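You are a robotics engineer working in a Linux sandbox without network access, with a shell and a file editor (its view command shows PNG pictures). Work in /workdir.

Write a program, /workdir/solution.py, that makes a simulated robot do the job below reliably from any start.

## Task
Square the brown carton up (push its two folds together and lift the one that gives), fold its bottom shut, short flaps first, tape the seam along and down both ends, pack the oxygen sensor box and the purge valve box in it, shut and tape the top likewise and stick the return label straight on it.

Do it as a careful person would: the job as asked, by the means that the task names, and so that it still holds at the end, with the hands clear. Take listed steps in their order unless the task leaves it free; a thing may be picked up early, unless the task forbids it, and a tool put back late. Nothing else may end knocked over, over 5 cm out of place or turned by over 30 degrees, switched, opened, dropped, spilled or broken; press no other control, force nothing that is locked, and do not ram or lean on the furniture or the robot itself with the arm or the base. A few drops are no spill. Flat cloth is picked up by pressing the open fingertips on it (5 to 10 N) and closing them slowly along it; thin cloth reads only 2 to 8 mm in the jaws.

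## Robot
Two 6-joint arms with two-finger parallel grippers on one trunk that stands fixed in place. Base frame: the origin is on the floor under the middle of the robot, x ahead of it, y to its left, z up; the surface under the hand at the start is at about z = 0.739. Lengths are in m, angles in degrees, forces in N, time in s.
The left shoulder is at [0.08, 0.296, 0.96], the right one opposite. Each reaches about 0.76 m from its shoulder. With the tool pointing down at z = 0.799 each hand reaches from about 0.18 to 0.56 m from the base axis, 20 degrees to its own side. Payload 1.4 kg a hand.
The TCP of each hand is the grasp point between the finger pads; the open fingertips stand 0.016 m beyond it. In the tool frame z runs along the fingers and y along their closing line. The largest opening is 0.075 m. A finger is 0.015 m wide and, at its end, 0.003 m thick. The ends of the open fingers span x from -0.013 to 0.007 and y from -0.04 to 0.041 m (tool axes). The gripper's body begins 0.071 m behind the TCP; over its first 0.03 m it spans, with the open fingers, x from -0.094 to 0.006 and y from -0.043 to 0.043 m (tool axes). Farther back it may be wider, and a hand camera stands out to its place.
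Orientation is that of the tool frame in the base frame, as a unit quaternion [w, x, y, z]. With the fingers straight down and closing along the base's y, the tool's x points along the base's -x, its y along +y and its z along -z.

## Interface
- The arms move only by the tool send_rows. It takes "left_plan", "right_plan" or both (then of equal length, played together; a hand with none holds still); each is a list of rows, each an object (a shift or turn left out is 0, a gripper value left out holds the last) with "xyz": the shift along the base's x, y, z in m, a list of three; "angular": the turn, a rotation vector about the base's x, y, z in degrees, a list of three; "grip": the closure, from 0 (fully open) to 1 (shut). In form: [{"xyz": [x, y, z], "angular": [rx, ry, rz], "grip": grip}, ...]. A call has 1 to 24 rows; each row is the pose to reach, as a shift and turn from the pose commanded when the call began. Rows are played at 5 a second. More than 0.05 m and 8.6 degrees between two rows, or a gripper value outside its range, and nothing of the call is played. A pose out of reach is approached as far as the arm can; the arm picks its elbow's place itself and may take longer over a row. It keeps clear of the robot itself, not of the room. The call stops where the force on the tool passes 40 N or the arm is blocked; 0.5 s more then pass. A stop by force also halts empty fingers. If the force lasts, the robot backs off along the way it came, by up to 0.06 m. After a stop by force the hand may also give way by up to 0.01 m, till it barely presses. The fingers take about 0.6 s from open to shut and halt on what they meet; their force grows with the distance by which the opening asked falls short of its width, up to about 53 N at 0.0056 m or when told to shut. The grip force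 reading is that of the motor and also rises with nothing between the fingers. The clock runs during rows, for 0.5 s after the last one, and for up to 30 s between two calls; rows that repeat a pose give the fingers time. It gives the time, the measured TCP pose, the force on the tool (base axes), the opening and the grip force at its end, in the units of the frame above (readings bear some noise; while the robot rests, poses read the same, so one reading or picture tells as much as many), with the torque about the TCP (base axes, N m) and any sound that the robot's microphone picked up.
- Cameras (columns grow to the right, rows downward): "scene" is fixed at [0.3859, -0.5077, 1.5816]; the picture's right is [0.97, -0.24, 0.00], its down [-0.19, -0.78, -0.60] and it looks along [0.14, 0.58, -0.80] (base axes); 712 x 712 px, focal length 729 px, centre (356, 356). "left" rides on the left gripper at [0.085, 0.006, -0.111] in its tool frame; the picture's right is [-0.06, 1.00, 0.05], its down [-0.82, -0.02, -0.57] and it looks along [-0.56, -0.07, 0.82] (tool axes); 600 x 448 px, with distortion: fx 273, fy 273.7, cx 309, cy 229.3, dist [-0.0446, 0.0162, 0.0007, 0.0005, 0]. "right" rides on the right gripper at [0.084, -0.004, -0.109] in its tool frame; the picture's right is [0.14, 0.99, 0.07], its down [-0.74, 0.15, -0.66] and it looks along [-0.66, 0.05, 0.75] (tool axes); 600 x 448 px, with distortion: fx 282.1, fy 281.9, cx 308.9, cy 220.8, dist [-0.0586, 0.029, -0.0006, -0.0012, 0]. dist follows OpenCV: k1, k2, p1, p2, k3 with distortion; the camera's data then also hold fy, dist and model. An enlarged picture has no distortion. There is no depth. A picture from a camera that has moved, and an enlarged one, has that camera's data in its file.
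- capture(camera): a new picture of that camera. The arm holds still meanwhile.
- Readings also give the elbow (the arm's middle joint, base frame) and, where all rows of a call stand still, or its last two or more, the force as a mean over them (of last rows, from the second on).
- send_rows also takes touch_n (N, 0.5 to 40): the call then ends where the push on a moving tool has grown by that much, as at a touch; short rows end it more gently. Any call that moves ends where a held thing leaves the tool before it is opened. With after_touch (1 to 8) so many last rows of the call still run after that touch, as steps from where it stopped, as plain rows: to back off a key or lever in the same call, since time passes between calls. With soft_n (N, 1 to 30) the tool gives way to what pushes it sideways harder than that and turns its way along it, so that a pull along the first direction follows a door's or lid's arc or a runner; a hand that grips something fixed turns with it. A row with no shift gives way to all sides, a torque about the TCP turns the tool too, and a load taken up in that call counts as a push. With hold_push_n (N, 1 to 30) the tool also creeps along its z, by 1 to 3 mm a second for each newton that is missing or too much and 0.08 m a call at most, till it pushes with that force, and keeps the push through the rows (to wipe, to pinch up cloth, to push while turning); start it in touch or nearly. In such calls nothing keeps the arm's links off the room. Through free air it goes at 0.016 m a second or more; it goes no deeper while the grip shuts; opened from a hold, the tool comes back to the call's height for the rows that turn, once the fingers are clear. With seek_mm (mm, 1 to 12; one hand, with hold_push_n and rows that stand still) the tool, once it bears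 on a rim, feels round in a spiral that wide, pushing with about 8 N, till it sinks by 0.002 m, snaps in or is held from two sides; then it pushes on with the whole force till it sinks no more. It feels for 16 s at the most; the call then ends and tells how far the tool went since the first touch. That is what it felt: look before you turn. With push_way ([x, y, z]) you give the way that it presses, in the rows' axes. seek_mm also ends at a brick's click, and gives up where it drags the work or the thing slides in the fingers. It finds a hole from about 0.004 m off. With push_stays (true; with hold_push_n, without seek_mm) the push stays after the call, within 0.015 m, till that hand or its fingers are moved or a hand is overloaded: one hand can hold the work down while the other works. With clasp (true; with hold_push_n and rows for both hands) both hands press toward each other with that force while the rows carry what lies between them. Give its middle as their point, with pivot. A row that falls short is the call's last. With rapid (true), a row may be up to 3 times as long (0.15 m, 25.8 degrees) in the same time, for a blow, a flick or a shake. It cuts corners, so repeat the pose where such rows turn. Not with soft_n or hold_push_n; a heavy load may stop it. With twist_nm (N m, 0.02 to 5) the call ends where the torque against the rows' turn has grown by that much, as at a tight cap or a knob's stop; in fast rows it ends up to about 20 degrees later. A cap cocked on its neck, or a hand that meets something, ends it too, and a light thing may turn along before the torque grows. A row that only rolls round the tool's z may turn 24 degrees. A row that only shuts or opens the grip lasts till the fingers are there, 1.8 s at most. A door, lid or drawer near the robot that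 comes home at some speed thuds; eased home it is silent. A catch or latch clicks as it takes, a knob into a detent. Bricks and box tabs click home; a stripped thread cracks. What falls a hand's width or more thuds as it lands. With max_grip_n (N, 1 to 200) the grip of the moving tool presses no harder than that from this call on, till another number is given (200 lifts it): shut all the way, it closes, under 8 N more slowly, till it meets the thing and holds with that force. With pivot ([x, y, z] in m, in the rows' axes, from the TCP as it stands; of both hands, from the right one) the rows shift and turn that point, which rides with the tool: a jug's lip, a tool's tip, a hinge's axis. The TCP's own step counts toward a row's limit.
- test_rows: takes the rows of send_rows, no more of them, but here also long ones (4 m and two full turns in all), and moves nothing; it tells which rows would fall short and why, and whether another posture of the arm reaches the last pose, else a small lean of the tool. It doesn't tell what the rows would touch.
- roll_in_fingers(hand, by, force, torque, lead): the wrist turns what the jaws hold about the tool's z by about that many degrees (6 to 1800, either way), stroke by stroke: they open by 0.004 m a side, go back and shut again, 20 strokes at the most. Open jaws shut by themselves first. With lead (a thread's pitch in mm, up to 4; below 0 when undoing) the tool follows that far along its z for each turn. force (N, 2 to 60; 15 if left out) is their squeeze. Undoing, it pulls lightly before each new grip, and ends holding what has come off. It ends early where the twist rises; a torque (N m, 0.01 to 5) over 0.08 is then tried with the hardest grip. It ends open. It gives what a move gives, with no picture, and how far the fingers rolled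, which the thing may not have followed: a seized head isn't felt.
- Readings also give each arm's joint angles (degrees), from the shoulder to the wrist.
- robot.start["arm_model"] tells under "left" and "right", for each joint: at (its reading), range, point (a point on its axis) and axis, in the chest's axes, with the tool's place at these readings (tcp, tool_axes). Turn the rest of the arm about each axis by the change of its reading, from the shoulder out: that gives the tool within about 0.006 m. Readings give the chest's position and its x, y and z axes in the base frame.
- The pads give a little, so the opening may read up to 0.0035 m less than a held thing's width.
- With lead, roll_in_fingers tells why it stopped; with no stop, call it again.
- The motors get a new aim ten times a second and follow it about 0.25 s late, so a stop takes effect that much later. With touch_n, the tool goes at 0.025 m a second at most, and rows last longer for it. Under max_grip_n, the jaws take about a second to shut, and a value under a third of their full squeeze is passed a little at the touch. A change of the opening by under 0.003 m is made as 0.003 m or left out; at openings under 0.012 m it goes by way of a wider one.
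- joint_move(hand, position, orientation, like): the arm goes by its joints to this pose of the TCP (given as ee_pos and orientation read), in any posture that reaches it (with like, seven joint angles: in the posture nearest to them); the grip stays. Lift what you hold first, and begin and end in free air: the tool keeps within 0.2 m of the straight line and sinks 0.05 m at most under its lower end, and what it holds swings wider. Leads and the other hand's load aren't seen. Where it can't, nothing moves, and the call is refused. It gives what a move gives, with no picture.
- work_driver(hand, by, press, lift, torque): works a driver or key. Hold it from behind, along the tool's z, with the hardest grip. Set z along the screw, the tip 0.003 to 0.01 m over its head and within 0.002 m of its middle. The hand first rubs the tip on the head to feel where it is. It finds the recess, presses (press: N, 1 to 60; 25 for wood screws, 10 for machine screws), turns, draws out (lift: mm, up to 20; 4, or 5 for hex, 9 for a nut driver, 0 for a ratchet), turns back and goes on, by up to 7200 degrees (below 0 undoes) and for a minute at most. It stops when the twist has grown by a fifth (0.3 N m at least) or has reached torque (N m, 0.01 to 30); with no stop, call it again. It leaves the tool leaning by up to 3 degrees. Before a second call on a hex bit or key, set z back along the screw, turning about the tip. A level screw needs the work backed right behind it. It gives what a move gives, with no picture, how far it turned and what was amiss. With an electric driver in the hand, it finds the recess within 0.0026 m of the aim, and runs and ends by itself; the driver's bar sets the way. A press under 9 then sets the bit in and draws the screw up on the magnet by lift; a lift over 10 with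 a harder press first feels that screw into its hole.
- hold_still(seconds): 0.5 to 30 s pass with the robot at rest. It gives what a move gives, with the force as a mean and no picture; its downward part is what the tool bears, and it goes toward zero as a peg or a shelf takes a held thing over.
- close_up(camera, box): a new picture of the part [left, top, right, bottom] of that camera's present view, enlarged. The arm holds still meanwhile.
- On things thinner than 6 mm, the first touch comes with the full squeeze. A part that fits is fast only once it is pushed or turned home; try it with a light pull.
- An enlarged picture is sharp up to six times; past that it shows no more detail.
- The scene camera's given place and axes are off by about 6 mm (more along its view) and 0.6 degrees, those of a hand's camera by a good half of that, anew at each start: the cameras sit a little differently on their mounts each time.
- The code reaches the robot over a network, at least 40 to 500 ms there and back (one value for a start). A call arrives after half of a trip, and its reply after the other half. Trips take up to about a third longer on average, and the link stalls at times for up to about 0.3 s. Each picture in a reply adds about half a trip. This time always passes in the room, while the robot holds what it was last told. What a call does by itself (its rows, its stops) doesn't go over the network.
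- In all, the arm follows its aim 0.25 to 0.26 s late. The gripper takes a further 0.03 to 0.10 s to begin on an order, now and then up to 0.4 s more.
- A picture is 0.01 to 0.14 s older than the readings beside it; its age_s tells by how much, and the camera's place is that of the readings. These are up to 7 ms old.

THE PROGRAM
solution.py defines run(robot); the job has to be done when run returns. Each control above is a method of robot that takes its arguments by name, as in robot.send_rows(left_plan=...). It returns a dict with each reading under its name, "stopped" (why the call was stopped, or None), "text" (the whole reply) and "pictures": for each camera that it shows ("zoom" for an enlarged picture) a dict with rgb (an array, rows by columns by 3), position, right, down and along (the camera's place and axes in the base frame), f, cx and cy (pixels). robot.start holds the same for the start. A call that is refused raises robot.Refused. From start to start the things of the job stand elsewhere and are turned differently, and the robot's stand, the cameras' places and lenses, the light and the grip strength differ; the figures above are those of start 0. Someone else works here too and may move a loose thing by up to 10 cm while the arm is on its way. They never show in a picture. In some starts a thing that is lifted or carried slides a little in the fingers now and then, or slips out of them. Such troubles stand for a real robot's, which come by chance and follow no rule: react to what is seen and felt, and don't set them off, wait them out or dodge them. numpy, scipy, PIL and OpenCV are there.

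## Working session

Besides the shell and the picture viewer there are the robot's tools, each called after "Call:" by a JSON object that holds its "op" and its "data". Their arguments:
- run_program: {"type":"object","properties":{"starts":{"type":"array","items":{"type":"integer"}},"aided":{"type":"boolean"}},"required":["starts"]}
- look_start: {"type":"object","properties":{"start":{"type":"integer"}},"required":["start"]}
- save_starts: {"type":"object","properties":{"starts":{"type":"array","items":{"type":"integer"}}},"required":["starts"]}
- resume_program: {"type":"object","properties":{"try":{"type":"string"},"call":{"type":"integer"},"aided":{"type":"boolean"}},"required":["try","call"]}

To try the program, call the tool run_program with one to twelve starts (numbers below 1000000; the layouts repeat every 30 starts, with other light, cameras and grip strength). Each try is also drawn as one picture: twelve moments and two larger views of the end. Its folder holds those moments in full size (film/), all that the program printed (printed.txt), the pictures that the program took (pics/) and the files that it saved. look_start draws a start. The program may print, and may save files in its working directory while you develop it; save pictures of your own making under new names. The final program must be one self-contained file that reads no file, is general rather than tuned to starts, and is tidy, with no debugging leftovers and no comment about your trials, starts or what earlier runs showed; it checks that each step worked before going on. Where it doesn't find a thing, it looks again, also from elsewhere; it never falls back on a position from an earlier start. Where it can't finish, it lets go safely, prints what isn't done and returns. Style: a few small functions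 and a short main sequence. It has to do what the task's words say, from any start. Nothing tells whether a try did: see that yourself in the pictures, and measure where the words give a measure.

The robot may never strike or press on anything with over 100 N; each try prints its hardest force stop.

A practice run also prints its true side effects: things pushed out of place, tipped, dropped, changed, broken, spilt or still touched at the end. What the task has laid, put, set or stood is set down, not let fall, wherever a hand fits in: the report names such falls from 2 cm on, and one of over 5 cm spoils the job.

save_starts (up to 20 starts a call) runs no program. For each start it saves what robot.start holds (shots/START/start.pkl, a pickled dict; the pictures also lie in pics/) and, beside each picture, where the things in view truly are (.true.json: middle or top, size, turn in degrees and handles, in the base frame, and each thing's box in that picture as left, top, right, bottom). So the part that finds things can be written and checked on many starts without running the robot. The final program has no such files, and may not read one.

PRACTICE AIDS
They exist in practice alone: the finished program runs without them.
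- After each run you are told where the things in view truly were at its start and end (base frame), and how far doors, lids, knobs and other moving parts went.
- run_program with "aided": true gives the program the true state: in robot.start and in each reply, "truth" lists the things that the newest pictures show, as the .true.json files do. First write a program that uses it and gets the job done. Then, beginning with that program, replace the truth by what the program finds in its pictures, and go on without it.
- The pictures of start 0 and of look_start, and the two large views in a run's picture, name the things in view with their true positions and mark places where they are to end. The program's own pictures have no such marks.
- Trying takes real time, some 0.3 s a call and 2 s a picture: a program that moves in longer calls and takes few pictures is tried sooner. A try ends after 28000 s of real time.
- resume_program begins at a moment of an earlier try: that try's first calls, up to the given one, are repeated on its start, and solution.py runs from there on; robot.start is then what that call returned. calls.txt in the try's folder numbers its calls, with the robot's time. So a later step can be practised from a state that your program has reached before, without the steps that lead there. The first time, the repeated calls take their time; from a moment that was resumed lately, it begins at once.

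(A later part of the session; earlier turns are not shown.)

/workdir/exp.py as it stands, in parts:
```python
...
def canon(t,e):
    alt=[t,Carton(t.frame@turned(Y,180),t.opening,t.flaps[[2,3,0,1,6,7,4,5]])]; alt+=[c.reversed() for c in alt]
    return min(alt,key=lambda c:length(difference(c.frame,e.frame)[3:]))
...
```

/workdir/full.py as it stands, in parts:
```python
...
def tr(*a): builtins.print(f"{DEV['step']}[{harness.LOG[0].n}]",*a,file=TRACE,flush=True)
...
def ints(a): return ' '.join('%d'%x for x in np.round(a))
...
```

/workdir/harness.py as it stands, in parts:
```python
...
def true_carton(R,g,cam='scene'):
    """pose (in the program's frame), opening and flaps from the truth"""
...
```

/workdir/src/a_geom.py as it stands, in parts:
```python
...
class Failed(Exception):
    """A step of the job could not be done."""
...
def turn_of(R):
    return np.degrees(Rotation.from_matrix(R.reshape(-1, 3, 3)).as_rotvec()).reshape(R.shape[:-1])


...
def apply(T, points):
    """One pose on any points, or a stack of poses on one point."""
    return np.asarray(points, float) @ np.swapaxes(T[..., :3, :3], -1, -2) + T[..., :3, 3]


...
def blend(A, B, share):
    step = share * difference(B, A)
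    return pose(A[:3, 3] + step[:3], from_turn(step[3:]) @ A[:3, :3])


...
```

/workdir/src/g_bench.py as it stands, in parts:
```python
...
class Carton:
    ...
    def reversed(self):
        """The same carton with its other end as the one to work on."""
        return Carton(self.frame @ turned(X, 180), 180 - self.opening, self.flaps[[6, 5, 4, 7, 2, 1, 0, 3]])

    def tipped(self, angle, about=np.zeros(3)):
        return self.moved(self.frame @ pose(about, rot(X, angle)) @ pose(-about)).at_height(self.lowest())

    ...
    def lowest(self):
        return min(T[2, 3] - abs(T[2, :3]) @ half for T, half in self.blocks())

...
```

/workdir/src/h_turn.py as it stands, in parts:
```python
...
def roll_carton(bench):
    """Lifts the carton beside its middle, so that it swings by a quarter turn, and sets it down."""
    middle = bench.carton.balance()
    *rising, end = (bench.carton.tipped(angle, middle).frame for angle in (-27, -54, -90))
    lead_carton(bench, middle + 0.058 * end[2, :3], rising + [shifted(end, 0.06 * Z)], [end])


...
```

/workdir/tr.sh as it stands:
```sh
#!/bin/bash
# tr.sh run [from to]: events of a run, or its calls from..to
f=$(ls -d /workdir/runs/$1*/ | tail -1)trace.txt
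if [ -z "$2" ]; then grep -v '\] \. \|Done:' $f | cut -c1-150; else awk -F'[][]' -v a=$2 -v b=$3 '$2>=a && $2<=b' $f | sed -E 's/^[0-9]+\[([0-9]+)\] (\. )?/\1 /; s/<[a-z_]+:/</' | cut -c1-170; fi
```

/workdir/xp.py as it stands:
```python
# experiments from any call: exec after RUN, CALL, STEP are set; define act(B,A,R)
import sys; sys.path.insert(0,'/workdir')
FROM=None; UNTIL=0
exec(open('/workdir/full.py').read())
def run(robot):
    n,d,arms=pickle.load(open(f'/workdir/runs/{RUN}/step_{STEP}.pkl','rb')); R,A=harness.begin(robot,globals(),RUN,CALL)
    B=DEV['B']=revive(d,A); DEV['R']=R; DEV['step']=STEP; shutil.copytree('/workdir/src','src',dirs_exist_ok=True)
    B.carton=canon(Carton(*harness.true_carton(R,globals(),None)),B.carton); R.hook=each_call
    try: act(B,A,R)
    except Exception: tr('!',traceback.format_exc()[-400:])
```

Call:
{"op": "run_program", "data": {"starts": [0,1,2,3,6,12], "aided": true}}

```text
start 0: the program ran to its end; ended at 1772 s after 793 calls; force stops 1, the hardest at 40 N; side effects: none; picture: runs/109_start0/film.png
truly, at the start (base frame, m): brown carton middle [0.465, -0.003, 0.741], turned -92.0 degrees; oxygen sensor box middle [0.473, 0.309, 0.757], turned 55.0 degrees; brown carton inside top [0.42, -0.001, 0.827], turned -92.0 degrees; purge valve box middle [0.351, 0.18, 0.76], turned -25.0 degrees; return label middle [0.58, 0.249, 0.814], turned -88.0 degrees; brown carton front bottom flap middle [0.371, 0.001, 0.741], turned to 0.0 degrees (shut 90.0, open 0.0); brown carton left bottom flap middle [0.376, 0.036, 0.748], turned to 0.0 degrees (shut 90.0, open 0.0); brown carton back bottom flap middle [0.364, -0.168, 0.751], turned to 0.0 degrees (shut 90.0, open 0.0); brown carton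 right bottom flap middle [0.366, -0.204, 0.744], turned to -0.0 degrees (shut 90.0, open 0.0); brown carton left wall middle [0.466, 0.033, 0.748], turned to 2.0 degrees (shut 90.0, open 0.0); brown carton back wall middle [0.458, -0.172, 0.751], turned to 178.0 degrees (shut 90.0, open 0.0); brown carton right wall middle [0.456, -0.208, 0.744], turned to 2.0 degrees (shut 90.0, open 0.0); brown carton left top flap middle [0.556, 0.029, 0.748], turned to 0.0 degrees (shut 90.0, open 0.0); brown carton front top flap middle [0.558, -0.006, 0.741], turned to 0.0 degrees (shut 90.0, open 0.0); brown carton back top flap middle [0.551, -0.176, 0.751], turned to 0.0 degrees (shut 90.0, open 0.0); label feeder middle [0.606, 0.25, 0.776], turned -88.0 degrees
truly, at the end (base frame, m): brown carton middle [0.482, -0.043, 0.791], turned -56.0 degrees; return label middle [0.448, -0.071, 0.844], turned -145.0 degrees; brown carton back top flap middle [0.375, -0.118, 0.842], turned to 90.4 degrees (shut 90.0, open 0.0); brown carton right top flap middle [0.455, -0.158, 0.835], turned to 94.4 degrees (shut 90.0, open 0.0); brown carton back wall middle [0.34, -0.143, 0.791], turned to 90.7 degrees (shut 90.0, open 0.0); brown carton right wall middle [0.48, -0.193, 0.791], turned to 89.3 degrees (shut 90.0, open 0.0); red tape gun middle [0.549, -0.445, 0.768], turned 30.0 degrees; brown carton front top flap middle [0.446, -0.067, 0.842], turned to 90.6 degrees (shut 90.0, open 0.0); label feeder middle [0.606, 0.25, 0.776], turned -88.0 degrees; brown carton left top flap middle [0.367, -0.027, 0.833], turned to 96.4 degrees (shut 90.0, open 0.0)
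truly, parts that move: brown carton front bottom flap turns from 90 (shut) to 0 (open) degrees: 0 at the start, -0.1 to 90.6 on the way, 90 at the end; brown carton left bottom flap turns from 90 (shut) to 0 (open) degrees: 0 at the start, 0 to 160.9 on the way, 89.7 at the end; brown carton back bottom flap turns from 90 (shut) to 0 (open) degrees: 0 at the start, -4.9 to 90.6 on the way, 90 at the end; brown carton right bottom flap turns from 90 (shut) to 0 (open) degrees: -0 at the start, -0.2 to 155 on the way, 89.7 at the end; brown carton left wall turns from 90 (shut) to 0 (open) degrees: 2 at the start, 2 to 135 on the way, 89.3 at the end; brown carton back wall turns from 90 (shut) to 0 (open) degrees: 178 at the start, 45 to 178 on the way, 90.7 at the end; brown carton right wall turns from 90 (shut) to 0 (open) degrees: 2 at the start, 2 to 135 on the way, 89.3 at the end; brown carton left top flap turns from 90 (shut) to 0 (open) degrees: 0 at the start, -0.2 to 159.9 on the way, 96.4 at the end
6[287] Trouble: stopped in row 8 (left hand): the force on the tool passed it
/workdir/harness.py:87: UserWarning: Optimal rotation is not uniquely or poorly defined for the given sets of vectors.
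  a,b=np.array(a),np.array(b); Rm=g['Rotation'].align_vectors(b-b.mean(0),a-a.mean(0))[0].as_matrix()
10[559] Trouble: the seam is not taped from end to end
10[656] Trouble: the seam is not taped from end to end
calls 793 2080 s real

start 1: the program ran to its end; ended at 1660 s after 723 calls; force stops 0; side effects: none; picture: runs/109_start1/film.png
truly, at the start (base frame, m): brown carton middle [0.448, -0.204, 0.736], turned -108.0 degrees; oxygen sensor box middle [0.381, 0.157, 0.751], turned 94.0 degrees; brown carton inside top [0.405, -0.19, 0.822], turned -108.0 degrees; purge valve box middle [0.447, 0.035, 0.754], turned 77.0 degrees; return label middle [0.584, 0.048, 0.809], turned -129.0 degrees; brown carton front bottom flap middle [0.359, -0.175, 0.736], turned to 0.0 degrees (shut 90.0, open 0.0); brown carton left bottom flap middle [0.373, -0.143, 0.742], turned to 0.0 degrees (shut 90.0, open 0.0); brown carton back bottom flap middle [0.307, -0.337, 0.745], turned to 0.0 degrees (shut 90.0, open 0.0); brown carton left wall middle [0.459, -0.17, 0.742], turned to 2.0 degrees (shut 90.0, open 0.0); brown carton back wall middle [0.397, -0.365, 0.745], turned to 178.0 degrees (shut 90.0, open 0.0); brown carton front top flap middle [0.537, -0.232, 0.736], turned to 0.0 degrees (shut 90.0, open 0.0); brown carton left top flap middle [0.544, -0.197, 0.742], turned to 0.0 degrees (shut 90.0, open 0.0); brown carton back top flap middle [0.486, -0.394, 0.745], turned to 0.0 degrees (shut 90.0, open 0.0); leaflet middle [0.689, -0.309, 0.866], turned -103.0 degrees; red tape gun middle [0.388, -0.58, 0.763], turned 33.0 degrees; label feeder middle [0.604, 0.032, 0.771], turned -129.0 degrees
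truly, at the end (base frame, m): brown carton middle [0.522, -0.041, 0.786], turned -65.0 degrees; return label middle [0.487, -0.06, 0.839], turned -155.0 degrees; red tape gun middle [0.39, -0.582, 0.763], turned 33.0 degrees; brown carton right top flap middle [0.478, -0.151, 0.831], turned to 92.7 degrees (shut 90.0, open 0.0); brown carton back top flap middle [0.406, -0.101, 0.837], turned to 90.3 degrees (shut 90.0, open 0.0); brown carton right wall middle [0.497, -0.19, 0.786], turned to 88.5 degrees (shut 90.0, open 0.0); brown carton back wall middle [0.367, -0.119, 0.786], turned to 91.5 degrees (shut 90.0, open 0.0); brown carton front top flap middle [0.483, -0.059, 0.836], turned to 90.5 degrees (shut 90.0, open 0.0); leaflet middle [0.689, -0.309, 0.866], turned -103.0 degrees; brown carton left wall middle [0.392, 0.03, 0.786], turned to 88.5 degrees (shut 90.0, open 0.0)
truly, parts that move: brown carton front bottom flap turns from 90 (shut) to 0 (open) degrees: 0 at the start, -0.4 to 90.5 on the way, 90 at the end; brown carton left bottom flap turns from 90 (shut) to 0 (open) degrees: 0 at the start, 0 to 161.1 on the way, 89.7 at the end; brown carton back bottom flap turns from 90 (shut) to 0 (open) degrees: 0 at the start, -4.7 to 90.4 on the way, 90 at the end; brown carton left wall turns from 90 (shut) to 0 (open) degrees: 2 at the start, 2 to 135 on the way, 88.5 at the end; brown carton back wall turns from 90 (shut) to 0 (open) degrees: 178 at the start, 45 to 178 on the way, 91.5 at the end; brown carton front top flap turns from 90 (shut) to 0 (open) degrees: 0 at the start, -1 to 90.5 on the way, 90.5 at the end; brown carton left top flap turns from 90 (shut) to 0 (open) degrees: 0 at the start, 0 to 162.9 on the way, 97.4 at the end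; brown carton back top flap turns from 90 (shut) to 0 (open) degrees: 0 at the start, 0 to 90.4 on the way, 90.3 at the end
/workdir/harness.py:87: UserWarning: Optimal rotation is not uniquely or poorly defined for the given sets of vectors.
  a,b=np.array(a),np.array(b); Rm=g['Rotation'].align_vectors(b-b.mean(0),a-a.mean(0))[0].as_matrix()
6[345] Trouble: the carton could not be turned over
10[538] Trouble: a long flap has sprung up
10[554] Trouble: out of reach
calls 723 1897 s real

start 2: the program ran to its end; ended at 2086 s after 928 calls; force stops 0; side effects: none; picture: runs/109_start2/film.png
truly, at the start (base frame, m): oxygen sensor box middle [0.313, 0.187, 0.749], turned -132.0 degrees; brown carton inside top [0.392, -0.187, 0.819], turned -49.0 degrees; purge valve box middle [0.474, 0.08, 0.752], turned 61.0 degrees; return label middle [0.586, 0.07, 0.806], turned -68.0 degrees; brown carton left bottom flap middle [0.335, -0.19, 0.739], turned to 0.0 degrees (shut 90.0, open 0.0); brown carton front bottom flap middle [0.355, -0.219, 0.732], turned to 0.0 degrees (shut 90.0, open 0.0); brown carton left wall middle [0.403, -0.131, 0.739], turned to 2.0 degrees (shut 90.0, open 0.0); brown carton left top flap middle [0.471, -0.072, 0.739], turned to 0.0 degrees (shut 90.0, open 0.0); brown carton front top flap middle [0.497, -0.096, 0.732], turned to 0.0 degrees (shut 90.0, open 0.0); brown carton back bottom flap middle [0.466, -0.348, 0.742], turned to 0.0 degrees (shut 90.0, open 0.0); brown carton back wall middle [0.537, -0.286, 0.742], turned to 178.0 degrees (shut 90.0, open 0.0); brown carton right bottom flap middle [0.491, -0.372, 0.735], turned to -0.0 degrees (shut 90.0, open 0.0); brown carton back top flap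 middle [0.608, -0.225, 0.742], turned to 0.0 degrees (shut 90.0, open 0.0)
truly, at the end (base frame, m): brown carton middle [0.472, -0.035, 0.783], turned -56.0 degrees; return label middle [0.586, 0.069, 0.806], turned -68.0 degrees; brown carton back top flap middle [0.367, -0.113, 0.833], turned to 90.1 degrees (shut 90.0, open 0.0); brown carton right top flap middle [0.445, -0.151, 0.828], turned to 92.5 degrees (shut 90.0, open 0.0); brown carton back wall middle [0.331, -0.137, 0.783], turned to 91.8 degrees (shut 90.0, open 0.0); brown carton right wall middle [0.47, -0.186, 0.783], turned to 88.2 degrees (shut 90.0, open 0.0); red tape gun middle [0.456, -0.623, 0.759], turned 24.0 degrees; brown carton front top flap middle [0.436, -0.059, 0.833], turned to 90.4 degrees (shut 90.0, open 0.0); brown carton left top flap middle [0.358, -0.02, 0.825], turned to 95.7 degrees (shut 90.0, open 0.0)
truly, parts that move: brown carton left bottom flap turns from 90 (shut) to 0 (open) degrees: 0 at the start, -0.6 to 161.1 on the way, 89.7 at the end; brown carton front bottom flap turns from 90 (shut) to 0 (open) degrees: 0 at the start, 0 to 90.5 on the way, 90 at the end; brown carton left wall turns from 90 (shut) to 0 (open) degrees: 2 at the start, 2 to 135 on the way, 88.2 at the end; brown carton left top flap turns from 90 (shut) to 0 (open) degrees: 0 at the start, 0 to 159.6 on the way, 95.7 at the end; brown carton front top flap turns from 90 (shut) to 0 (open) degrees: 0 at the start, -2 to 90.5 on the way, 90.4 at the end; brown carton back bottom flap turns from 90 (shut) to 0 (open) degrees: 0 at the start, -4.4 to 90.4 on the way, 90 at the end; brown carton back wall turns from 90 (shut) to 0 (open) degrees: 178 at the start, 45 to 178 on the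 way, 91.8 at the end; brown carton right bottom flap turns from 90 (shut) to 0 (open) degrees: -0 at the start, -0.1 to 153.8 on the way, 89.7 at the end
6[364] Trouble: the carton is not to be seen
11[665] Trouble: the return label is not to be seen
11[729] Trouble: the return label is not to be seen
11[793] Trouble: the return label is not to be seen
11[855] Trouble: the return label is not to be seen
11[919] Trouble: the return label is not to be seen
11[928] Stopped: a step went wrong five times. Not done: sticking the label on
calls 928 2175 s real

start 3: the program ran to its end; ended at 873 s after 333 calls; force stops 0; side effects: none; picture: runs/109_start3/film.png
truly, at the start (base frame, m): brown carton middle [0.403, -0.101, 0.739], turned -103.0 degrees; oxygen sensor box middle [0.353, 0.163, 0.755], turned -123.0 degrees; brown carton inside top [0.359, -0.091, 0.826], turned -103.0 degrees; purge valve box middle [0.474, 0.072, 0.758], turned -15.0 degrees; return label middle [0.609, -0.046, 0.812], turned -111.0 degrees; brown carton back bottom flap middle [0.274, -0.246, 0.749], turned to 0.0 degrees (shut 90.0, open 0.0); brown carton back wall middle [0.365, -0.266, 0.749], turned to 178.0 degrees (shut 90.0, open 0.0); brown carton front bottom flap middle [0.311, -0.08, 0.739], turned to 0.0 degrees (shut 90.0, open 0.0); brown carton left bottom flap middle [0.323, -0.046, 0.746], turned to 0.0 degrees (shut 90.0, open 0.0); brown carton right wall middle [0.357, -0.301, 0.742], turned to 2.0 degrees (shut 90.0, open 0.0); brown carton left wall middle [0.41, -0.066, 0.746], turned to 2.0 degrees (shut 90.0, open 0.0); brown carton back top flap middle [0.457, -0.287, 0.749], turned to 0.0 degrees (shut 90.0, open 0.0);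 brown carton front top flap middle [0.494, -0.121, 0.739], turned to 0.0 degrees (shut 90.0, open 0.0); brown carton left top flap middle [0.498, -0.086, 0.746], turned to 0.0 degrees (shut 90.0, open 0.0)
truly, at the end (base frame, m): oxygen sensor box middle [0.353, 0.163, 0.755], turned -123.0 degrees; brown carton inside top [0.413, -0.223, 0.826], turned -127.0 degrees; purge valve box middle [0.479, 0.24, 0.758], turned -64.0 degrees; return label middle [0.609, -0.046, 0.812], turned -111.0 degrees; brown carton back wall middle [0.346, -0.386, 0.749], turned to 177.9 degrees (shut 90.0, open 0.0); brown carton right wall middle [0.325, -0.414, 0.742], turned to 2.1 degrees (shut 90.0, open 0.0); brown carton back bottom flap middle [0.271, -0.329, 0.749], turned to 0.0 degrees (shut 90.0, open 0.0); brown carton back top flap middle [0.421, -0.442, 0.75], turned to -1.1 degrees (shut 90.0, open 0.0); brown carton right top flap middle [0.397, -0.468, 0.743], turned to 0.7 degrees (shut 90.0, open 0.0); brown carton front bottom flap middle [0.374, -0.194, 0.739], turned to 0.3 degrees (shut 90.0, open 0.0); brown carton left wall middle [0.47, -0.222, 0.746], turned to 2.1 degrees (shut 90.0, open 0.0); brown carton front top flap middle [0.524, -0.307, 0.739], turned to 0.5 degrees (shut 90.0, open 0.0); brown carton left bottom flap middle [0.398, -0.168, 0.746], turned to 0.0 degrees (shut 90.0, open 0.0); brown carton left top flap middle [0.542, -0.276, 0.746], turned to -0.2 degrees (shut 90.0, open 0.0); red tape gun middle [0.387, -0.686, 0.766], turned 13.0 degrees
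truly, parts that move: brown carton back bottom flap turns from 90 (shut) to 0 (open) degrees: 0 at the start, -0.3 to 0.8 on the way, 0 at the end; brown carton back wall turns from 90 (shut) to 0 (open) degrees: 178 at the start, 173.4 to 178 on the way, 177.9 at the end; brown carton front bottom flap turns from 90 (shut) to 0 (open) degrees: 0 at the start, -0.1 to 1.3 on the way, 0.3 at the end; brown carton left bottom flap turns from 90 (shut) to 0 (open) degrees: 0 at the start, -0.9 to 0 on the way, 0 at the end; brown carton right wall turns from 90 (shut) to 0 (open) degrees: 2 at the start, 2 to 6.6 on the way, 2.1 at the end; brown carton left wall turns from 90 (shut) to 0 (open) degrees: 2 at the start, 2 to 6.6 on the way, 2.1 at the end; brown carton back top flap turns from 90 (shut) to 0 (open) degrees: 0 at the start, -1.1 to 0.4 on the way, -1.1 at the end; brown carton front top flap turns from 90 (shut) to 0 (open) degrees: 0 at the start, 0 to 0.9 on the way, 0.5 at the end
2[102] Trouble: the carton did not stay open
2[156] Trouble: the carton did not stay open
2[214] Trouble: the carton did not stay open
2[269] Trouble: the carton did not stay open
2[324] Trouble: the carton did not stay open
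2[333] Stopped: a step went wrong five times. Not done: squaring the carton u
calls 333 803 s real

start 6: the program ran to its end; ended at 1522 s after 695 calls; force stops 0; side effects: none; picture: runs/109_start6/film.png
truly, at the start (base frame, m): brown carton middle [0.445, -0.18, 0.737], turned -89.0 degrees; oxygen sensor box middle [0.47, 0.035, 0.752], turned 164.0 degrees; brown carton inside top [0.401, -0.181, 0.823], turned -89.0 degrees; purge valve box middle [0.451, 0.14, 0.755], turned 26.0 degrees; return label middle [0.641, 0.036, 0.81], turned -82.0 degrees; brown carton left bottom flap middle [0.355, -0.147, 0.744], turned to 0.0 degrees (shut 90.0, open 0.0); brown carton front bottom flap middle [0.352, -0.182, 0.737], turned to 0.0 degrees (shut 90.0, open 0.0); brown carton left wall middle [0.444, -0.145, 0.744], turned to 2.0 degrees (shut 90.0, open 0.0); brown carton back bottom flap middle [0.356, -0.352, 0.746], turned to 0.0 degrees (shut 90.0, open 0.0); brown carton back wall middle [0.45, -0.35, 0.746], turned to 178.0 degrees (shut 90.0, open 0.0); brown carton left top flap middle [0.534, -0.143, 0.744], turned to 0.0 degrees (shut 90.0, open 0.0); brown carton front top flap middle [0.539, -0.178, 0.737], turned to 0.0 degrees (shut 90.0, open 0.0); brown carton right bottom flap middle [0.361, -0.387, 0.74], turned to -0.0 degrees (shut 90.0, open 0.0); brown carton right wall middle [0.451, -0.385, 0.74], turned to 2.0 degrees (shut 90.0, open 0.0); brown carton back top flap middle [0.543, -0.347, 0.746], turned to 0.0 degrees (shut 90.0, open 0.0); brown carton right top flap middle [0.54, -0.383, 0.74], turned to -0.0 degrees (shut 90.0, open 0.0)
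truly, at the end (base frame, m): brown carton middle [0.48, -0.038, 0.787], turned -56.0 degrees; return label middle [0.448, -0.069, 0.84], turned -147.0 degrees; brown carton right top flap middle [0.453, -0.154, 0.832], turned to 92.2 degrees (shut 90.0, open 0.0); brown carton back top flap middle [0.375, -0.115, 0.838], turned to 90.3 degrees (shut 90.0, open 0.0); brown carton back wall middle [0.339, -0.14, 0.787], turned to 91.4 degrees (shut 90.0, open 0.0); brown carton right wall middle [0.478, -0.189, 0.787], turned to 88.6 degrees (shut 90.0, open 0.0); red tape gun middle [0.472, -0.592, 0.764], turned -43.0 degrees; brown carton front top flap middle [0.444, -0.063, 0.838], turned to 90.4 degrees (shut 90.0, open 0.0); brown carton left top flap middle [0.366, -0.023, 0.831], turned to 94.4 degrees (shut 90.0, open 0.0)
truly, parts that move: brown carton left bottom flap turns from 90 (shut) to 0 (open) degrees: 0 at the start, -0.2 to 158.8 on the way, 89.7 at the end; brown carton front bottom flap turns from 90 (shut) to 0 (open) degrees: 0 at the start, -1.1 to 90.5 on the way, 90 at the end; brown carton left wall turns from 90 (shut) to 0 (open) degrees: 2 at the start, 2 to 135 on the way, 88.6 at the end; brown carton back bottom flap turns from 90 (shut) to 0 (open) degrees: 0 at the start, -4.4 to 90.4 on the way, 90 at the end; brown carton back wall turns from 90 (shut) to 0 (open) degrees: 178 at the start, 45 to 178 on the way, 91.4 at the end; brown carton left top flap turns from 90 (shut) to 0 (open) degrees: 0 at the start, -0.5 to 158.2 on the way, 94.4 at the end; brown carton front top flap turns from 90 (shut) to 0 (open) degrees: 0 at the start, -1 to 90.5 on the way, 90.4 at the end; brown carton right bottom flap turns from 90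 (shut) to 0 (open) degrees: -0 at the start, -0.3 to 155.3 on the way, 89.7 at the end
2[97] Trouble: the carton did not stay open
6[366] Trouble: something is in the way of the left hand
calls 695 1712 s real

start 12: the program ran to its end; ended at 1369 s after 616 calls; force stops 0; side effects: none; picture: runs/109_start12/film.png
truly, at the start (base frame, m): brown carton middle [0.463, -0.114, 0.745], turned -104.0 degrees; oxygen sensor box middle [0.356, 0.121, 0.762], turned 65.0 degrees; brown carton inside top [0.42, -0.103, 0.832], turned -104.0 degrees; purge valve box middle [0.338, 0.24, 0.765], turned -164.0 degrees; return label middle [0.56, 0.15, 0.819], turned -88.0 degrees; brown carton front bottom flap middle [0.372, -0.092, 0.745], turned to 0.0 degrees (shut 90.0, open 0.0); brown carton left bottom flap middle [0.384, -0.058, 0.752], turned to 0.0 degrees (shut 90.0, open 0.0); brown carton left wall middle [0.472, -0.08, 0.752], turned to 2.0 degrees (shut 90.0, open 0.0); brown carton back bottom flap middle [0.332, -0.257, 0.755], turned to 0.0 degrees (shut 90.0, open 0.0); brown carton right bottom flap middle [0.328, -0.292, 0.748], turned to -0.0 degrees (shut 90.0, open 0.0); brown carton back wall middle [0.423, -0.279, 0.755], turned to 178.0 degrees (shut 90.0, open 0.0); label feeder middle [0.586, 0.151, 0.781], turned -88.0 degrees; brown carton right wall middle [0.415, -0.313, 0.748], turned to 2.0 degrees (shut 90.0, open 0.0); brown carton left top flap middle [0.559, -0.101, 0.752], turned to 0.0 degrees (shut 90.0, open 0.0); brown carton front top flap middle [0.555, -0.136, 0.745], turned to 0.0 degrees (shut 90.0, open 0.0); brown carton back top flap middle [0.514, -0.301, 0.755], turned to 0.0 degrees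 (shut 90.0, open 0.0)
truly, at the end (base frame, m): brown carton middle [0.485, -0.037, 0.796], turned -55.0 degrees; return label middle [0.448, -0.066, 0.848], turned -147.0 degrees; brown carton back top flap middle [0.381, -0.116, 0.846], turned to 90.3 degrees (shut 90.0, open 0.0); brown carton right top flap middle [0.46, -0.154, 0.839], turned to 94.6 degrees (shut 90.0, open 0.0); brown carton back wall middle [0.346, -0.141, 0.796], turned to 91.7 degrees (shut 90.0, open 0.0); brown carton right wall middle [0.486, -0.188, 0.796], turned to 88.3 degrees (shut 90.0, open 0.0); red tape gun middle [0.488, -0.529, 0.772], turned -39.0 degrees; brown carton front top flap middle [0.45, -0.062, 0.846], turned to 90.4 degrees (shut 90.0, open 0.0); brown carton left top flap middle [0.371, -0.024, 0.84], turned to 93.8 degrees (shut 90.0, open 0.0); label feeder middle [0.587, 0.151, 0.781], turned -89.0 degrees
truly, parts that move: brown carton front bottom flap turns from 90 (shut) to 0 (open) degrees: 0 at the start, -0.6 to 90.4 on the way, 90 at the end; brown carton left bottom flap turns from 90 (shut) to 0 (open) degrees: 0 at the start, 0 to 157.8 on the way, 89.7 at the end; brown carton left wall turns from 90 (shut) to 0 (open) degrees: 2 at the start, 2 to 135 on the way, 88.3 at the end; brown carton back bottom flap turns from 90 (shut) to 0 (open) degrees: 0 at the start, -4.9 to 90.4 on the way, 90 at the end; brown carton right bottom flap turns from 90 (shut) to 0 (open) degrees: -0 at the start, -0 to 155.6 on the way, 89.7 at the end; brown carton back wall turns from 90 (shut) to 0 (open) degrees: 178 at the start, 45 to 178 on the way, 91.7 at the end; brown carton right wall turns from 90 (shut) to 0 (open) degrees: 2 at the start, 2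 to 135 on the way, 88.3 at the end; brown carton left top flap turns from 90 (shut) to 0 (open) degrees: 0 at the start, 0 to 156.2 on the way, 93.8 at the end
6[334] Trouble: the carton could not be turned over
/workdir/harness.py:87: UserWarning: Optimal rotation is not uniquely or poorly defined for the given sets of vectors.
  a,b=np.array(a),np.array(b); Rm=g['Rotation'].align_vectors(b-b.mean(0),a-a.mean(0))[0].as_matrix()
calls 616 1617 s real
```

```bash
cd /workdir && for s in 0 1 2 6 12; do echo "== $s"; ./tr.sh 109_start$s | grep "^6" | cut -c1-120; done; grep "^6\[" runs/109_start12/trace.txt | head -14 | cut -c1-170
```

```text
== 0
6[269] STEP turning the carton over
6[281] seen 0.90 off 1 1 0, 0 0 0 op 91 fl 1 0 0 0 / 91 fl 0 0 0 0
6[287] ! [287] STOPPED stopped in row 8 (left hand): the force on the tool passed its limit at 40 N (the readings are fr
6[287] ! Trouble: stopped in row 8 (left hand): the force on the tool passed its limit at 40 N (the readings are from af
6[303] seen 0.87 off 0 1 -1, 0 0 0 op 91 fl 1 0 2 0 / 91 fl 0 0 0 0
6[317] seen 0.91 off 0 1 0, 0 0 0 op 91 fl 1 0 1 0 / 91 fl 0 0 0 0
6[331] seen 0.96 off 0 1 0, 0 0 0 op 91 fl 1 0 1 0 / 91 fl 0 0 0 0
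6[343] seen 0.70 off 0 1 0, 0 0 0 op 91 fl 1 0 0 0 / 91 fl 0 0 0 0
== 1
6[269] STEP turning the carton over
6[282] seen 0.87 off 1 2 0, 0 0 0 op 92 fl 1 0 0 0 / 91 fl 0 0 0 6
6[294] seen 0.87 off 1 1 0, 0 0 0 op 92 fl 1 0 0 0 / 92 fl 0 0 0 6
6[307] seen 0.83 off 1 2 0, 0 0 0 op 92 fl 1 0 0 0 / 92 fl 0 0 0 6
6[321] seen 0.89 off 0 1 1, 0 0 0 op 92 fl 1 0 0 0 / 92 fl 0 0 0 6
6[334] seen 0.91 off -1 1 1, 0 0 0 op 92 fl 1 0 0 0 / 92 fl 0 0 0 -3
6[334] ! Trouble: the carton could not be turned over
6[347] seen 0.90 off 1 2 1, 0 0 0 op 92 fl 1 0 0 0 / 92 fl 9 0 0 -3
6[359] seen 0.74 off 1 2 1, 0 0 0 op 92 fl 1 0 0 0 / 92 fl 0 0 0 0
== 2
6[289] STEP turning the carton over
6[301] seen 0.85 off 0 0 0, 0 0 0 op 92 fl 2 0 0 0 / 92 fl 0 0 0 0
6[314] seen 0.87 off 0 0 0, 0 0 1 op 92 fl 1 0 0 0 / 92 fl 0 0 0 0
6[326] seen 0.70 off -39 -16 48, 52 -73 0 op 92 fl 1 0 0 0 / 91 fl 7 7 11 0
6[339] seen 0.55 off -47 2 48, -2 90 0 op 88 fl 90 92 90 96 / 91 fl 7 7 23 -6
6[364] ! Trouble: the carton is not to be seen
6[388] seen 0.76 off -1 3 0, 0 0 0 op 92 fl 1 0 0 0 / 92 fl 7 -1 0 -6
6[401] seen 0.78 off -2 2 1, 0 0 0 op 92 fl 1 0 0 0 / 92 fl 7 -1 0 -6
6[413] seen 0.74 off -2 2 1, 0 0 0 op 92 fl 1 0 0 0 / 92 fl 4 -1 0 0
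== 6
6[339] STEP turning the carton over
6[351] seen 0.83 off 1 0 -1, 0 0 0 op 91 fl 1 0 0 0 / 91 fl 0 0 0 0
6[364] seen 0.83 off 1 0 -1, 0 0 0 op 91 fl 1 0 0 0 / 91 fl 0 0 0 0
6[366] ! Trouble: something is in the way of the left hand
6[380] seen 0.88 off 2 1 -1, 0 0 0 op 91 fl 0 0 2 0 / 91 fl 0 0 0 0
6[392] seen 0.84 off 2 0 -1, 0 0 0 op 91 fl 0 0 1 0 / 91 fl 0 0 0 0
6[407] seen 0.96 off 1 1 0, 0 0 0 op 91 fl 1 0 1 0 / 92 fl 0 0 0 0
6[421] seen 0.90 off 2 0 0, 0 0 0 op 91 fl 1 0 1 0 / 92 fl 0 0 0 0
6[434] seen 0.80 off 1 0 0, 0 0 0 op 91 fl 1 0 0 0 / 91 fl 0 0 0 0
== 12
6[269] STEP turning the carton over
6[282] seen 0.87 off 1 2 0, 0 0 0 op 92 fl 1 0 0 0 / 91 fl 0 0 0 6
6[294] seen 0.87 off 1 1 0, 0 0 0 op 92 fl 1 0 0 0 / 92 fl 0 0 0 6
6[307] seen 0.83 off 1 2 0, 0 0 0 op 92 fl 1 0 0 0 / 92 fl 0 0 0 6
6[321] seen 0.89 off 0 1 1, 0 0 0 op 92 fl 1 0 0 0 / 92 fl 0 0 0 6
6[334] seen 0.91 off -1 1 1, 0 0 0 op 92 fl 1 0 0 0 / 92 fl 0 0 0 -3
6[334] ! Trouble: the carton could not be turned over
6[347] seen 0.90 off 1 2 1, 0 0 0 op 92 fl 1 0 0 0 / 92 fl 9 0 0 -3
6[359] seen 0.74 off 1 2 1, 0 0 0 op 92 fl 1 0 0 0 / 92 fl 0 0 0 0
6[269] STEP turning the carton over
6[270] . go:132<lead_carton:20 off 1 2 0, 0 0 0 op 92 fl 2 0 0 0 | -1 0 -2 F 0 1 1 ; 1 -1 0 F -3 1 -1 
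6[271] . go:132<lead_carton:20 off 1 2 0, 0 0 0 op 92 fl 2 0 0 0 | -1 0 -2 F -1 2 1 ; 9 -38 -26 F -2 1 1 
6[272] . go:132<lead_carton:20 off 1 2 0, 0 0 0 op 92 fl 2 0 0 0 | -1 0 -2 F -2 2 1 ; 0 0 0 F 1 -2 0 
6[273] . lead_carton:21<roll_carton:43 off 1 1 0, 0 0 0 op 92 fl 2 0 0 0 | -1 1 -1 F -2 3 2 ; 0 -1 0 F 3 -3 -1 
6[274] . lead_carton:25<roll_carton:43 off 1 1 0, 0 0 0 op 92 fl 2 0 0 0 | 0 1 -2 F -6 8 1 ; -1 0 1 F 7 -9 -2 
6[275] . lead_carton:25<roll_carton:43 off 3 4 0, 0 0 -1 op 92 fl 1 0 0 0 | 9 -13 33 F -2 0 -1 ; -11 19 0 F -2 0 1 
6[276] . lead_carton:29<roll_carton:43 off 3 4 0, 0 0 -1 op 92 fl 1 0 0 0 | 5 -3 12 F 2 -1 1 ; 2 2 -3 F 5 -2 -2 
6[277] . lead_carton:30<roll_carton:43 off 3 4 0, 0 0 -1 op 92 fl 1 0 0 0 | 2 0 2 F 1 -1 0 ; 0 0 1 F 2 0 0 
6[278] . go:132<turn_to:156 off -7 -5 48, -57 70 -1 op 88 fl 90 93 90 94 | 1 -1 -3 F 0 4 -2 ; 0 0 1 F -1 1 0 
6[279] . go:132<turn_to:156 off -7 -5 48, -57 70 -1 op 88 fl 90 93 90 94 | 0 -1 0 F 0 4 -1 ; 0 0 1 F -1 2 0 
6[280] . go:132<turn_to:156 off -7 -5 48, -57 70 -1 op 88 fl 90 93 90 94 | 0 -1 0 F -1 3 -2 ; 0 0 1 F -2 1 -1 
6[282] seen 0.87 off 1 2 0, 0 0 0 op 92 fl 1 0 0 0 / 91 fl 0 0 0 6
6[283] . go:132<lead_carton:20 off 1 2 0, 0 0 0 op 92 fl 1 0 0 0 | -8 -14 14 F 0 -1 1 ; 0 0 1 F -2 1 -2 
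```

```bash
cd /workdir && cat tr.sh; for s in 0 1 2 6 12; do echo "== $s"; grep "^6\[" runs/109_start$s/trace.txt | grep "lead_carton:25\|cost\|!" | awk -F'|' '{split($1,a," "); print a[1],substr(a[3],16,5),$2}' | cut -c1-110; done; echo; for s in 0 1 2 5; do grep "^6\[" runs/101_start$s/trace.txt | grep "carry_carton:3[4-9]" | head -4 | awk -F'|' '{split($1,a," "); print a[1],substr(a[3],13,3),$2}'; done
```

```text
#!/bin/bash
# tr.sh run [from to]: events of a run, or its calls from..to
f=$(ls -d /workdir/runs/$1*/ | tail -1)trace.txt
if [ -z "$2" ]; then grep -v '\] \. \|Done:' $f | cut -c1-150; else awk -F'[][]' -v a=$2 -v b=$3 '$2>=a && $2<=b' $f | sed -E 's/^[0-9]+\[([0-9]+)\] (\. )?/\1 /; s/<[a-z_]+:/</' | cut -c1-170; fi
== 0
6[274] roll_  -1 1 -2 F -7 9 -1 ; 1 -1 1 F 5 -7 -1 
6[275] roll_  11 -11 30 F -1 -1 -2 ; -14 20 3 F -7 4 0 
6[286] roll_  -2 0 -2 F -6 9 0 ; 1 0 0 F 2 -4 0 
6[287]  
6[287] roll_  -28 -28 -9 F 0 0 -1 ; -29 -17 -19 F -1 1 1 
6[287]  
6[308] roll_  1 1 1 F -7 11 2 ; 0 -1 -3 F 8 -11 -4 
6[309] roll_  -1 1 -2 F -6 7 -2 ; -2 0 -6 F 0 -5 0 
6[310] roll_  1 2 0 F -4 8 3 ; -1 1 1 F 2 -4 3 
6[322] shift  0 0 1 F -7 9 1 ; 0 -2 -4 F 2 -4 -1 
6[323] shift  -3 -5 2 F -5 7 2 ; 1 3 -4 F 3 -10 -2 
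6[343]  
== 1
6[286] roll_  2 2 -2 F -6 8 -2 ; -1 1 1 F 2 -4 0 
6[287] roll_  14 -11 33 F 0 0 -2 ; -14 21 4 F -6 2 0 
6[299] roll_  2 1 -1 F -5 8 -2 ; -1 1 0 F 8 -8 -2 
6[300] roll_  12 -10 32 F -1 -1 -2 ; -14 19 -3 F -4 1 0 
6[312] roll_  2 2 -2 F -6 8 0 ; -3 1 0 F 2 -4 0 
6[313] roll_  11 -11 30 F 1 -1 -2 ; -14 18 -4 F -7 3 1 
6[324] roll_  -1 1 -4 F -5 7 -1 ; -2 2 1 F 3 -6 0 
6[325] roll_  16 -5 24 F -2 0 0 ; -14 20 3 F -6 2 0 
6[336] roll_  0 1 -1 F -4 7 2 ; -2 2 0 F 2 -5 -1 
6[337] roll_  4 1 1 F -6 7 0 ; -3 1 -6 F -3 -3 -2 
6[338] roll_  6 2 2 F -3 7 3 ; -3 1 1 F 2 -5 2 
6[345]  
6[363] shift  1 1 -1 F -4 8 1 ; -1 2 0 F 8 -10 -3 
6[364] shift  -6 -5 1 F -4 8 3 ; -1 4 0 F 3 -9 -3 
6[371]  
6[389]  
== 2
6[294] roll_  0 -1 0 F -5 8 -1 ; -1 -1 0 F 9 -11 -2 
6[295] roll_  14 -11 33 F -1 -1 -2 ; -16 21 2 F -4 1 1 
6[306] roll_  2 1 -1 F -4 7 2 ; -1 0 1 F 6 -8 0 
6[307] roll_  14 -11 31 F -1 -2 -3 ; -15 20 -1 F -5 2 0 
6[319] roll_  2 0 -1 F -4 6 -2 ; -1 0 0 F 5 -7 -1 
6[320] roll_  13 -12 31 F 0 -1 -3 ; -19 22 7 F -6 2 0 
6[331] shift  3 0 0 F -7 7 0 ; -1 0 1 F 8 -9 -3 
6[332] shift  -5 -3 0 F -2 9 1 ; 1 3 0 F 6 -11 -2 
6[364]  
6[393] roll_  1 -2 1 F 0 7 0 ; -2 1 1 F 0 -6 -1 
6[394] roll_  -1 -3 -3 F -6 5 0 ; -2 3 -3 F -6 -1 -1 
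6[395] roll_  0 -3 0 F -1 7 1 ; -2 4 5 F 0 -7 3 
6[413]  
== 6
6[344] roll_  -2 2 -3 F -4 8 -2 ; 0 -1 0 F 8 -9 -1 
6[345] roll_  12 -10 33 F 0 1 -3 ; -15 20 1 F -4 2 0 
6[357] roll_  0 3 -4 F -6 9 -2 ; 0 -1 0 F 2 -5 0 
6[358] roll_  11 -11 31 F 0 0 -4 ; -17 23 6 F -6 2 0 
6[366]  
6[385] roll_  0 3 -5 F -7 8 2 ; -1 -1 1 F 3 -6 1 
6[386] roll_  10 -11 31 F -1 1 -3 ; -14 19 -2 F -6 2 1 
6[397] roll_  0 3 -4 F -5 9 1 ; -1 -1 -1 F 6 -8 -2 
6[398] roll_  2 2 -1 F -8 8 -1 ; -2 -1 -7 F -2 -3 0 
6[399] roll_  3 3 0 F -4 9 2 ; 0 0 3 F 1 -5 2 
6[413] shift  2 1 0 F -6 8 0 ; 1 -1 -2 F 9 -11 -4 
6[414] shift  -1 -2 2 F -2 7 1 ; -1 6 -2 F 3 -7 -1 
6[434]  
== 12
6[274] roll_  0 1 -2 F -6 8 1 ; -1 0 1 F 7 -9 -2 
6[275] roll_  9 -13 33 F -2 0 -1 ; -11 19 0 F -2 0 1 
6[287] roll_  1 2 0 F -5 6 1 ; -2 0 0 F 7 -8 -1 
6[288] roll_  9 -11 29 F -2 1 -1 ; -14 18 2 F -7 2 1 
6[299] roll_  1 2 0 F -5 6 -2 ; -1 0 1 F 9 -10 -1 
6[300] roll_  11 -10 31 F 0 -1 -3 ; -14 22 1 F -3 1 1 
6[312] roll_  2 1 -1 F -5 8 1 ; -1 0 0 F 6 -7 -2 
6[313] roll_  3 3 0 F -3 6 -2 ; -1 1 -4 F -3 -3 0 
6[314] roll_  15 -10 35 F 0 1 2 ; -16 27 28 F -3 0 6 
6[326] shift  0 -1 0 F -7 7 1 ; 0 -1 1 F 10 -8 -1 
6[327] shift  -3 -4 1 F -3 7 0 ; 1 5 2 F 0 -4 0 
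6[334]  
6[359]  

6[264] _ca  13 6 9 F 1 1 3 ; 1 -1 0 F -4 -1 0 
6[265] _ca  1 1 -2 F 1 1 2 ; 1 -1 0 F -3 -1 -1 
6[266] _ca  1 1 -2 F 0 0 2 ; 0 -1 0 F 1 -2 1 
6[267] :36  0 1 0 F -1 2 2 ; 1 -3 1 F 4 -5 -2 
6[304] _ca  0 1 0 F -1 0 3 ; 1 -1 0 F -2 0 -2 
6[305] _ca  -1 0 0 F 0 0 1 ; -4 -26 1 F -2 2 0 
6[306] _ca  -1 0 0 F 0 0 2 ; 1 -1 2 F -1 -1 0 
6[307] :36  2 1 0 F -1 3 0 ; 0 -1 0 F 3 -4 -2 
6[283] _ca  0 1 1 F 0 1 1 ; 0 0 0 F -2 1 -1 
6[284] _ca  0 0 -1 F 2 0 3 ; 0 0 0 F -3 0 0 
6[285] _ca  0 0 -1 F 0 0 2 ; 0 0 0 F 0 0 0 
6[286] :36  0 1 0 F -2 2 1 ; 1 -1 1 F 0 -1 0 
6[259] _ca  4 5 -4 F -1 0 3 ; 2 -1 0 F 0 0 1 
6[260] _ca  1 2 -1 F -1 0 3 ; 2 -1 0 F 0 0 0 
6[261] _ca  1 2 -1 F 1 -1 2 ; -1 -1 4 F -5 4 1 
6[262] _ca  1 2 -1 F 0 0 2 ; 1 -1 1 F -2 2 2 
```

```bash
cd /workdir && sed -i 's|f=$(ls -d /workdir/runs/$1\*/ . tail -1)trace.txt|f=$(ls -d /workdir/runs/$1*/ \| tail -1)trace.txt; [ -d /workdir/runs/$1 ] \&\& f=/workdir/runs/$1/trace.txt|' tr.sh && cat > solution.py <<'EOF'
RUN,CALL,STEP='109_start12',269,6
exec(open('/workdir/xp.py').read())
def act(B,A,R):
    B.carton=B.carton.reversed()
    mv=A.move
    def move(*a,**k):
        if isinstance(k.get('left'),list) and len(k['left'])==3 and 'push' in k:
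            prev={h:A[h].goal for h in HANDS}
            for i in range(3):
                for s in (0.33,0.66,1):
                    mv(0.08,push=k['push'],**{h:blend(prev[h],k[h][i],s) for h in HANDS}); R.capture(camera='scene')
                    t=canon(Carton(*harness.true_carton(R,globals(),None)),B.carton.tipped(-30*(i+s)))
                    tr('tilt',ints(turn_of(B.carton.frame[:3,:3].T@t.frame[:3,:3])),'low',round(1000*(t.lowest()-B.level)),*[ints(1000*apply(inv(t.frame),A[h].tip()))+' z '+ints(100*t.frame[:3,:3].T@A[h].at()[:3,2])+' y '+ints(100*t.frame[:3,:3].T@A[h].at()[:3,1])+' ;' for h in HANDS])
                prev={h:k[h][i] for h in HANDS}
            raise Failed('x')
        mv(*a,**k)
    A.move=move
    roll_carton(B)
EOF
```

```text
(no output)
```

Call:
{"op": "resume_program", "data": {"try": "109_start12", "call": 269, "aided": true}}

```text
start 12: the program ran to its end; ended at 620 s after 23 calls; force stops 0; side effects: none; picture: runs/110_start12/film.png
truly, at the start (base frame, m): brown carton middle [0.463, -0.114, 0.745], turned -104.0 degrees; oxygen sensor box middle [0.356, 0.121, 0.762], turned 65.0 degrees; brown carton inside top [0.42, -0.103, 0.832], turned -104.0 degrees; purge valve box middle [0.338, 0.24, 0.765], turned -164.0 degrees; return label middle [0.56, 0.15, 0.819], turned -88.0 degrees; brown carton front bottom flap middle [0.372, -0.092, 0.745], turned to 0.0 degrees (shut 90.0, open 0.0); brown carton left bottom flap middle [0.384, -0.058, 0.752], turned to 0.0 degrees (shut 90.0, open 0.0); brown carton left wall middle [0.472, -0.08, 0.752], turned to 2.0 degrees (shut 90.0, open 0.0); brown carton back bottom flap middle [0.332, -0.257, 0.755], turned to 0.0 degrees (shut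 90.0, open 0.0); brown carton right bottom flap middle [0.328, -0.292, 0.748], turned to -0.0 degrees (shut 90.0, open 0.0); brown carton back wall middle [0.423, -0.279, 0.755], turned to 178.0 degrees (shut 90.0, open 0.0); label feeder middle [0.586, 0.151, 0.781], turned -88.0 degrees; brown carton right wall middle [0.415, -0.313, 0.748], turned to 2.0 degrees (shut 90.0, open 0.0); brown carton left top flap middle [0.559, -0.101, 0.752], turned to 0.0 degrees (shut 90.0, open 0.0); brown carton front top flap middle [0.555, -0.136, 0.745], turned to 0.0 degrees (shut 90.0, open 0.0); brown carton back top flap middle [0.514, -0.301, 0.755], turned to 0.0 degrees (shut 90.0, open 0.0)
truly, at the end (base frame, m): brown carton middle [0.366, -0.166, 0.88], turned -52.0 degrees; oxygen sensor box middle [0.451, 0.311, 0.762], turned 123.0 degrees; brown carton inside top [0.435, -0.113, 0.925], turned -52.0 degrees; purge valve box middle [0.338, 0.24, 0.765], turned -164.0 degrees; return label middle [0.56, 0.15, 0.819], turned -88.0 degrees; brown carton right bottom flap middle [0.486, -0.176, 0.924], turned to 93.0 degrees (shut 90.0, open 0.0); brown carton right wall middle [0.511, -0.21, 0.88], turned to 88.4 degrees (shut 90.0, open 0.0); brown carton left bottom flap middle [0.387, -0.053, 0.924], turned to 94.2 degrees (shut 90.0, open 0.0); brown carton left wall middle [0.361, -0.018, 0.88], turned to 88.4 degrees (shut 90.0, open 0.0); brown carton front bottom flap middle [0.4, -0.14, 0.93], turned to 90.4 degrees (shut 90.0, open 0.0); brown carton back bottom flap middle [0.472, -0.089, 0.93], turned to 90.4 degrees (shut 90.0, open 0.0); brown carton back wall middle [0.506, -0.063, 0.88], turned to 91.6 degrees (shut 90.0, open 0.0); brown carton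 right top flap middle [0.511, -0.211, 0.79], turned to -0.0 degrees (shut 90.0, open 0.0); brown carton left top flap middle [0.361, -0.018, 0.79], turned to 0.0 degrees (shut 90.0, open 0.0); brown carton front top flap middle [0.366, -0.166, 0.786], turned to -0.2 degrees (shut 90.0, open 0.0); brown carton back top flap middle [0.505, -0.063, 0.786], turned to 1.3 degrees (shut 90.0, open 0.0)
truly, parts that move: brown carton front bottom flap turns from 90 (shut) to 0 (open) degrees: 0 at the start, -0.6 to 90.4 on the way, 90.4 at the end; brown carton left bottom flap turns from 90 (shut) to 0 (open) degrees: 0 at the start, 0 to 157.8 on the way, 94.2 at the end; brown carton left wall turns from 90 (shut) to 0 (open) degrees: 2 at the start, 2 to 135 on the way, 88.4 at the end; brown carton back bottom flap turns from 90 (shut) to 0 (open) degrees: 0 at the start, -4.9 to 90.4 on the way, 90.4 at the end; brown carton right bottom flap turns from 90 (shut) to 0 (open) degrees: -0 at the start, -0 to 155.6 on the way, 93 at the end; brown carton back wall turns from 90 (shut) to 0 (open) degrees: 178 at the start, 45 to 178 on the way, 91.6 at the end; brown carton right wall turns from 90 (shut) to 0 (open) degrees: 2 at the start, 2 to 135 on the way, 88.4 at the end; brown carton left top flap turns from 90 (shut) to 0 (open) degrees: 0 at the start, 0 to 0 on the way, 0 at the end
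```

```bash
cd /workdir && grep "tilt" runs/110*/trace.txt; grep "lead_carton:25" runs/110*/trace.txt | cut -d'|' -f2; ls runs/110*/pics | head -30
```

```text
6[276] tilt 0 0 0 low 0 -126 2 55 z 96 -30 -1 y 1 6 -100 ; 125 3 56 z -63 -33 -70 y 25 77 -59 ;
6[278] tilt 0 1 0 low 0 -126 21 50 z 96 -29 -1 y 1 6 -100 ; 125 20 54 z -63 -33 -70 y 25 77 -59 ;
6[280] tilt 0 1 0 low 0 -126 37 47 z 96 -28 -1 y 1 5 -100 ; 125 36 52 z -63 -33 -70 y 25 77 -59 ;
6[282] tilt 0 0 0 low 0 -125 39 47 z 96 -28 -2 y 0 6 -100 ; 125 42 46 z -64 -33 -69 y 23 77 -59 ;
6[284] tilt 0 -1 0 low 0 -117 70 46 z 98 -21 -2 y -1 5 -100 ; 103 55 36 z -68 -31 -66 y 25 75 -61 ;
6[286] tilt 0 -1 0 low 0 -112 85 38 z 99 -17 -2 y -1 5 -100 ; 103 59 32 z -69 -31 -66 y 26 74 -62 ;
6[288] tilt 0 -1 0 low 0 -113 92 28 z 99 -17 -2 y -1 6 -100 ; 101 63 21 z -69 -32 -65 y 26 73 -63 ;
6[290] tilt 0 -1 0 low 0 -114 96 16 z 98 -17 -2 y -1 7 -100 ; 101 66 10 z -69 -32 -65 y 25 73 -63 ;
6[292] tilt 0 -1 0 low 0 -114 103 5 z 99 -17 -2 y -1 6 -100 ; 100 73 -2 z -69 -33 -64 y 25 73 -64 ;
 1 1 -1 F -6 9 -1 ; 0 -1 0 F 7 -10 -2 
 0 0 -1 F -5 5 -4 ; 0 0 0 F 4 -4 -1 
 1 1 1 F -5 5 -3 ; 0 -1 0 F 5 -6 0 
 1 2 1 F -5 6 -3 ; -2 0 -1 F 4 -6 -1 
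 0 1 -1 F -4 4 -3 ; -1 1 0 F 3 -5 -2 
 5 -10 23 F -2 0 -2 ; -9 19 9 F -1 2 0 
 9 -12 33 F -1 0 -1 ; -11 18 8 F 1 -2 -2 
 9 -13 34 F -1 0 0 ; -12 19 5 F -1 -1 -1 
 8 -12 33 F 0 0 -2 ; -12 19 3 F -5 3 0 
 8 -12 34 F 0 -2 -2 ; -13 20 3 F -7 3 0 
315_right.json
315_right.png
323_scene.json
323_scene.png
325_scene.json
325_scene.png
327_scene.json
327_scene.png
329_scene.json
329_scene.png
331_scene.json
331_scene.png
333_scene.json
333_scene.png
335_scene.json
335_scene.png
337_scene.json
337_scene.png
339_scene.json
339_scene.png
```

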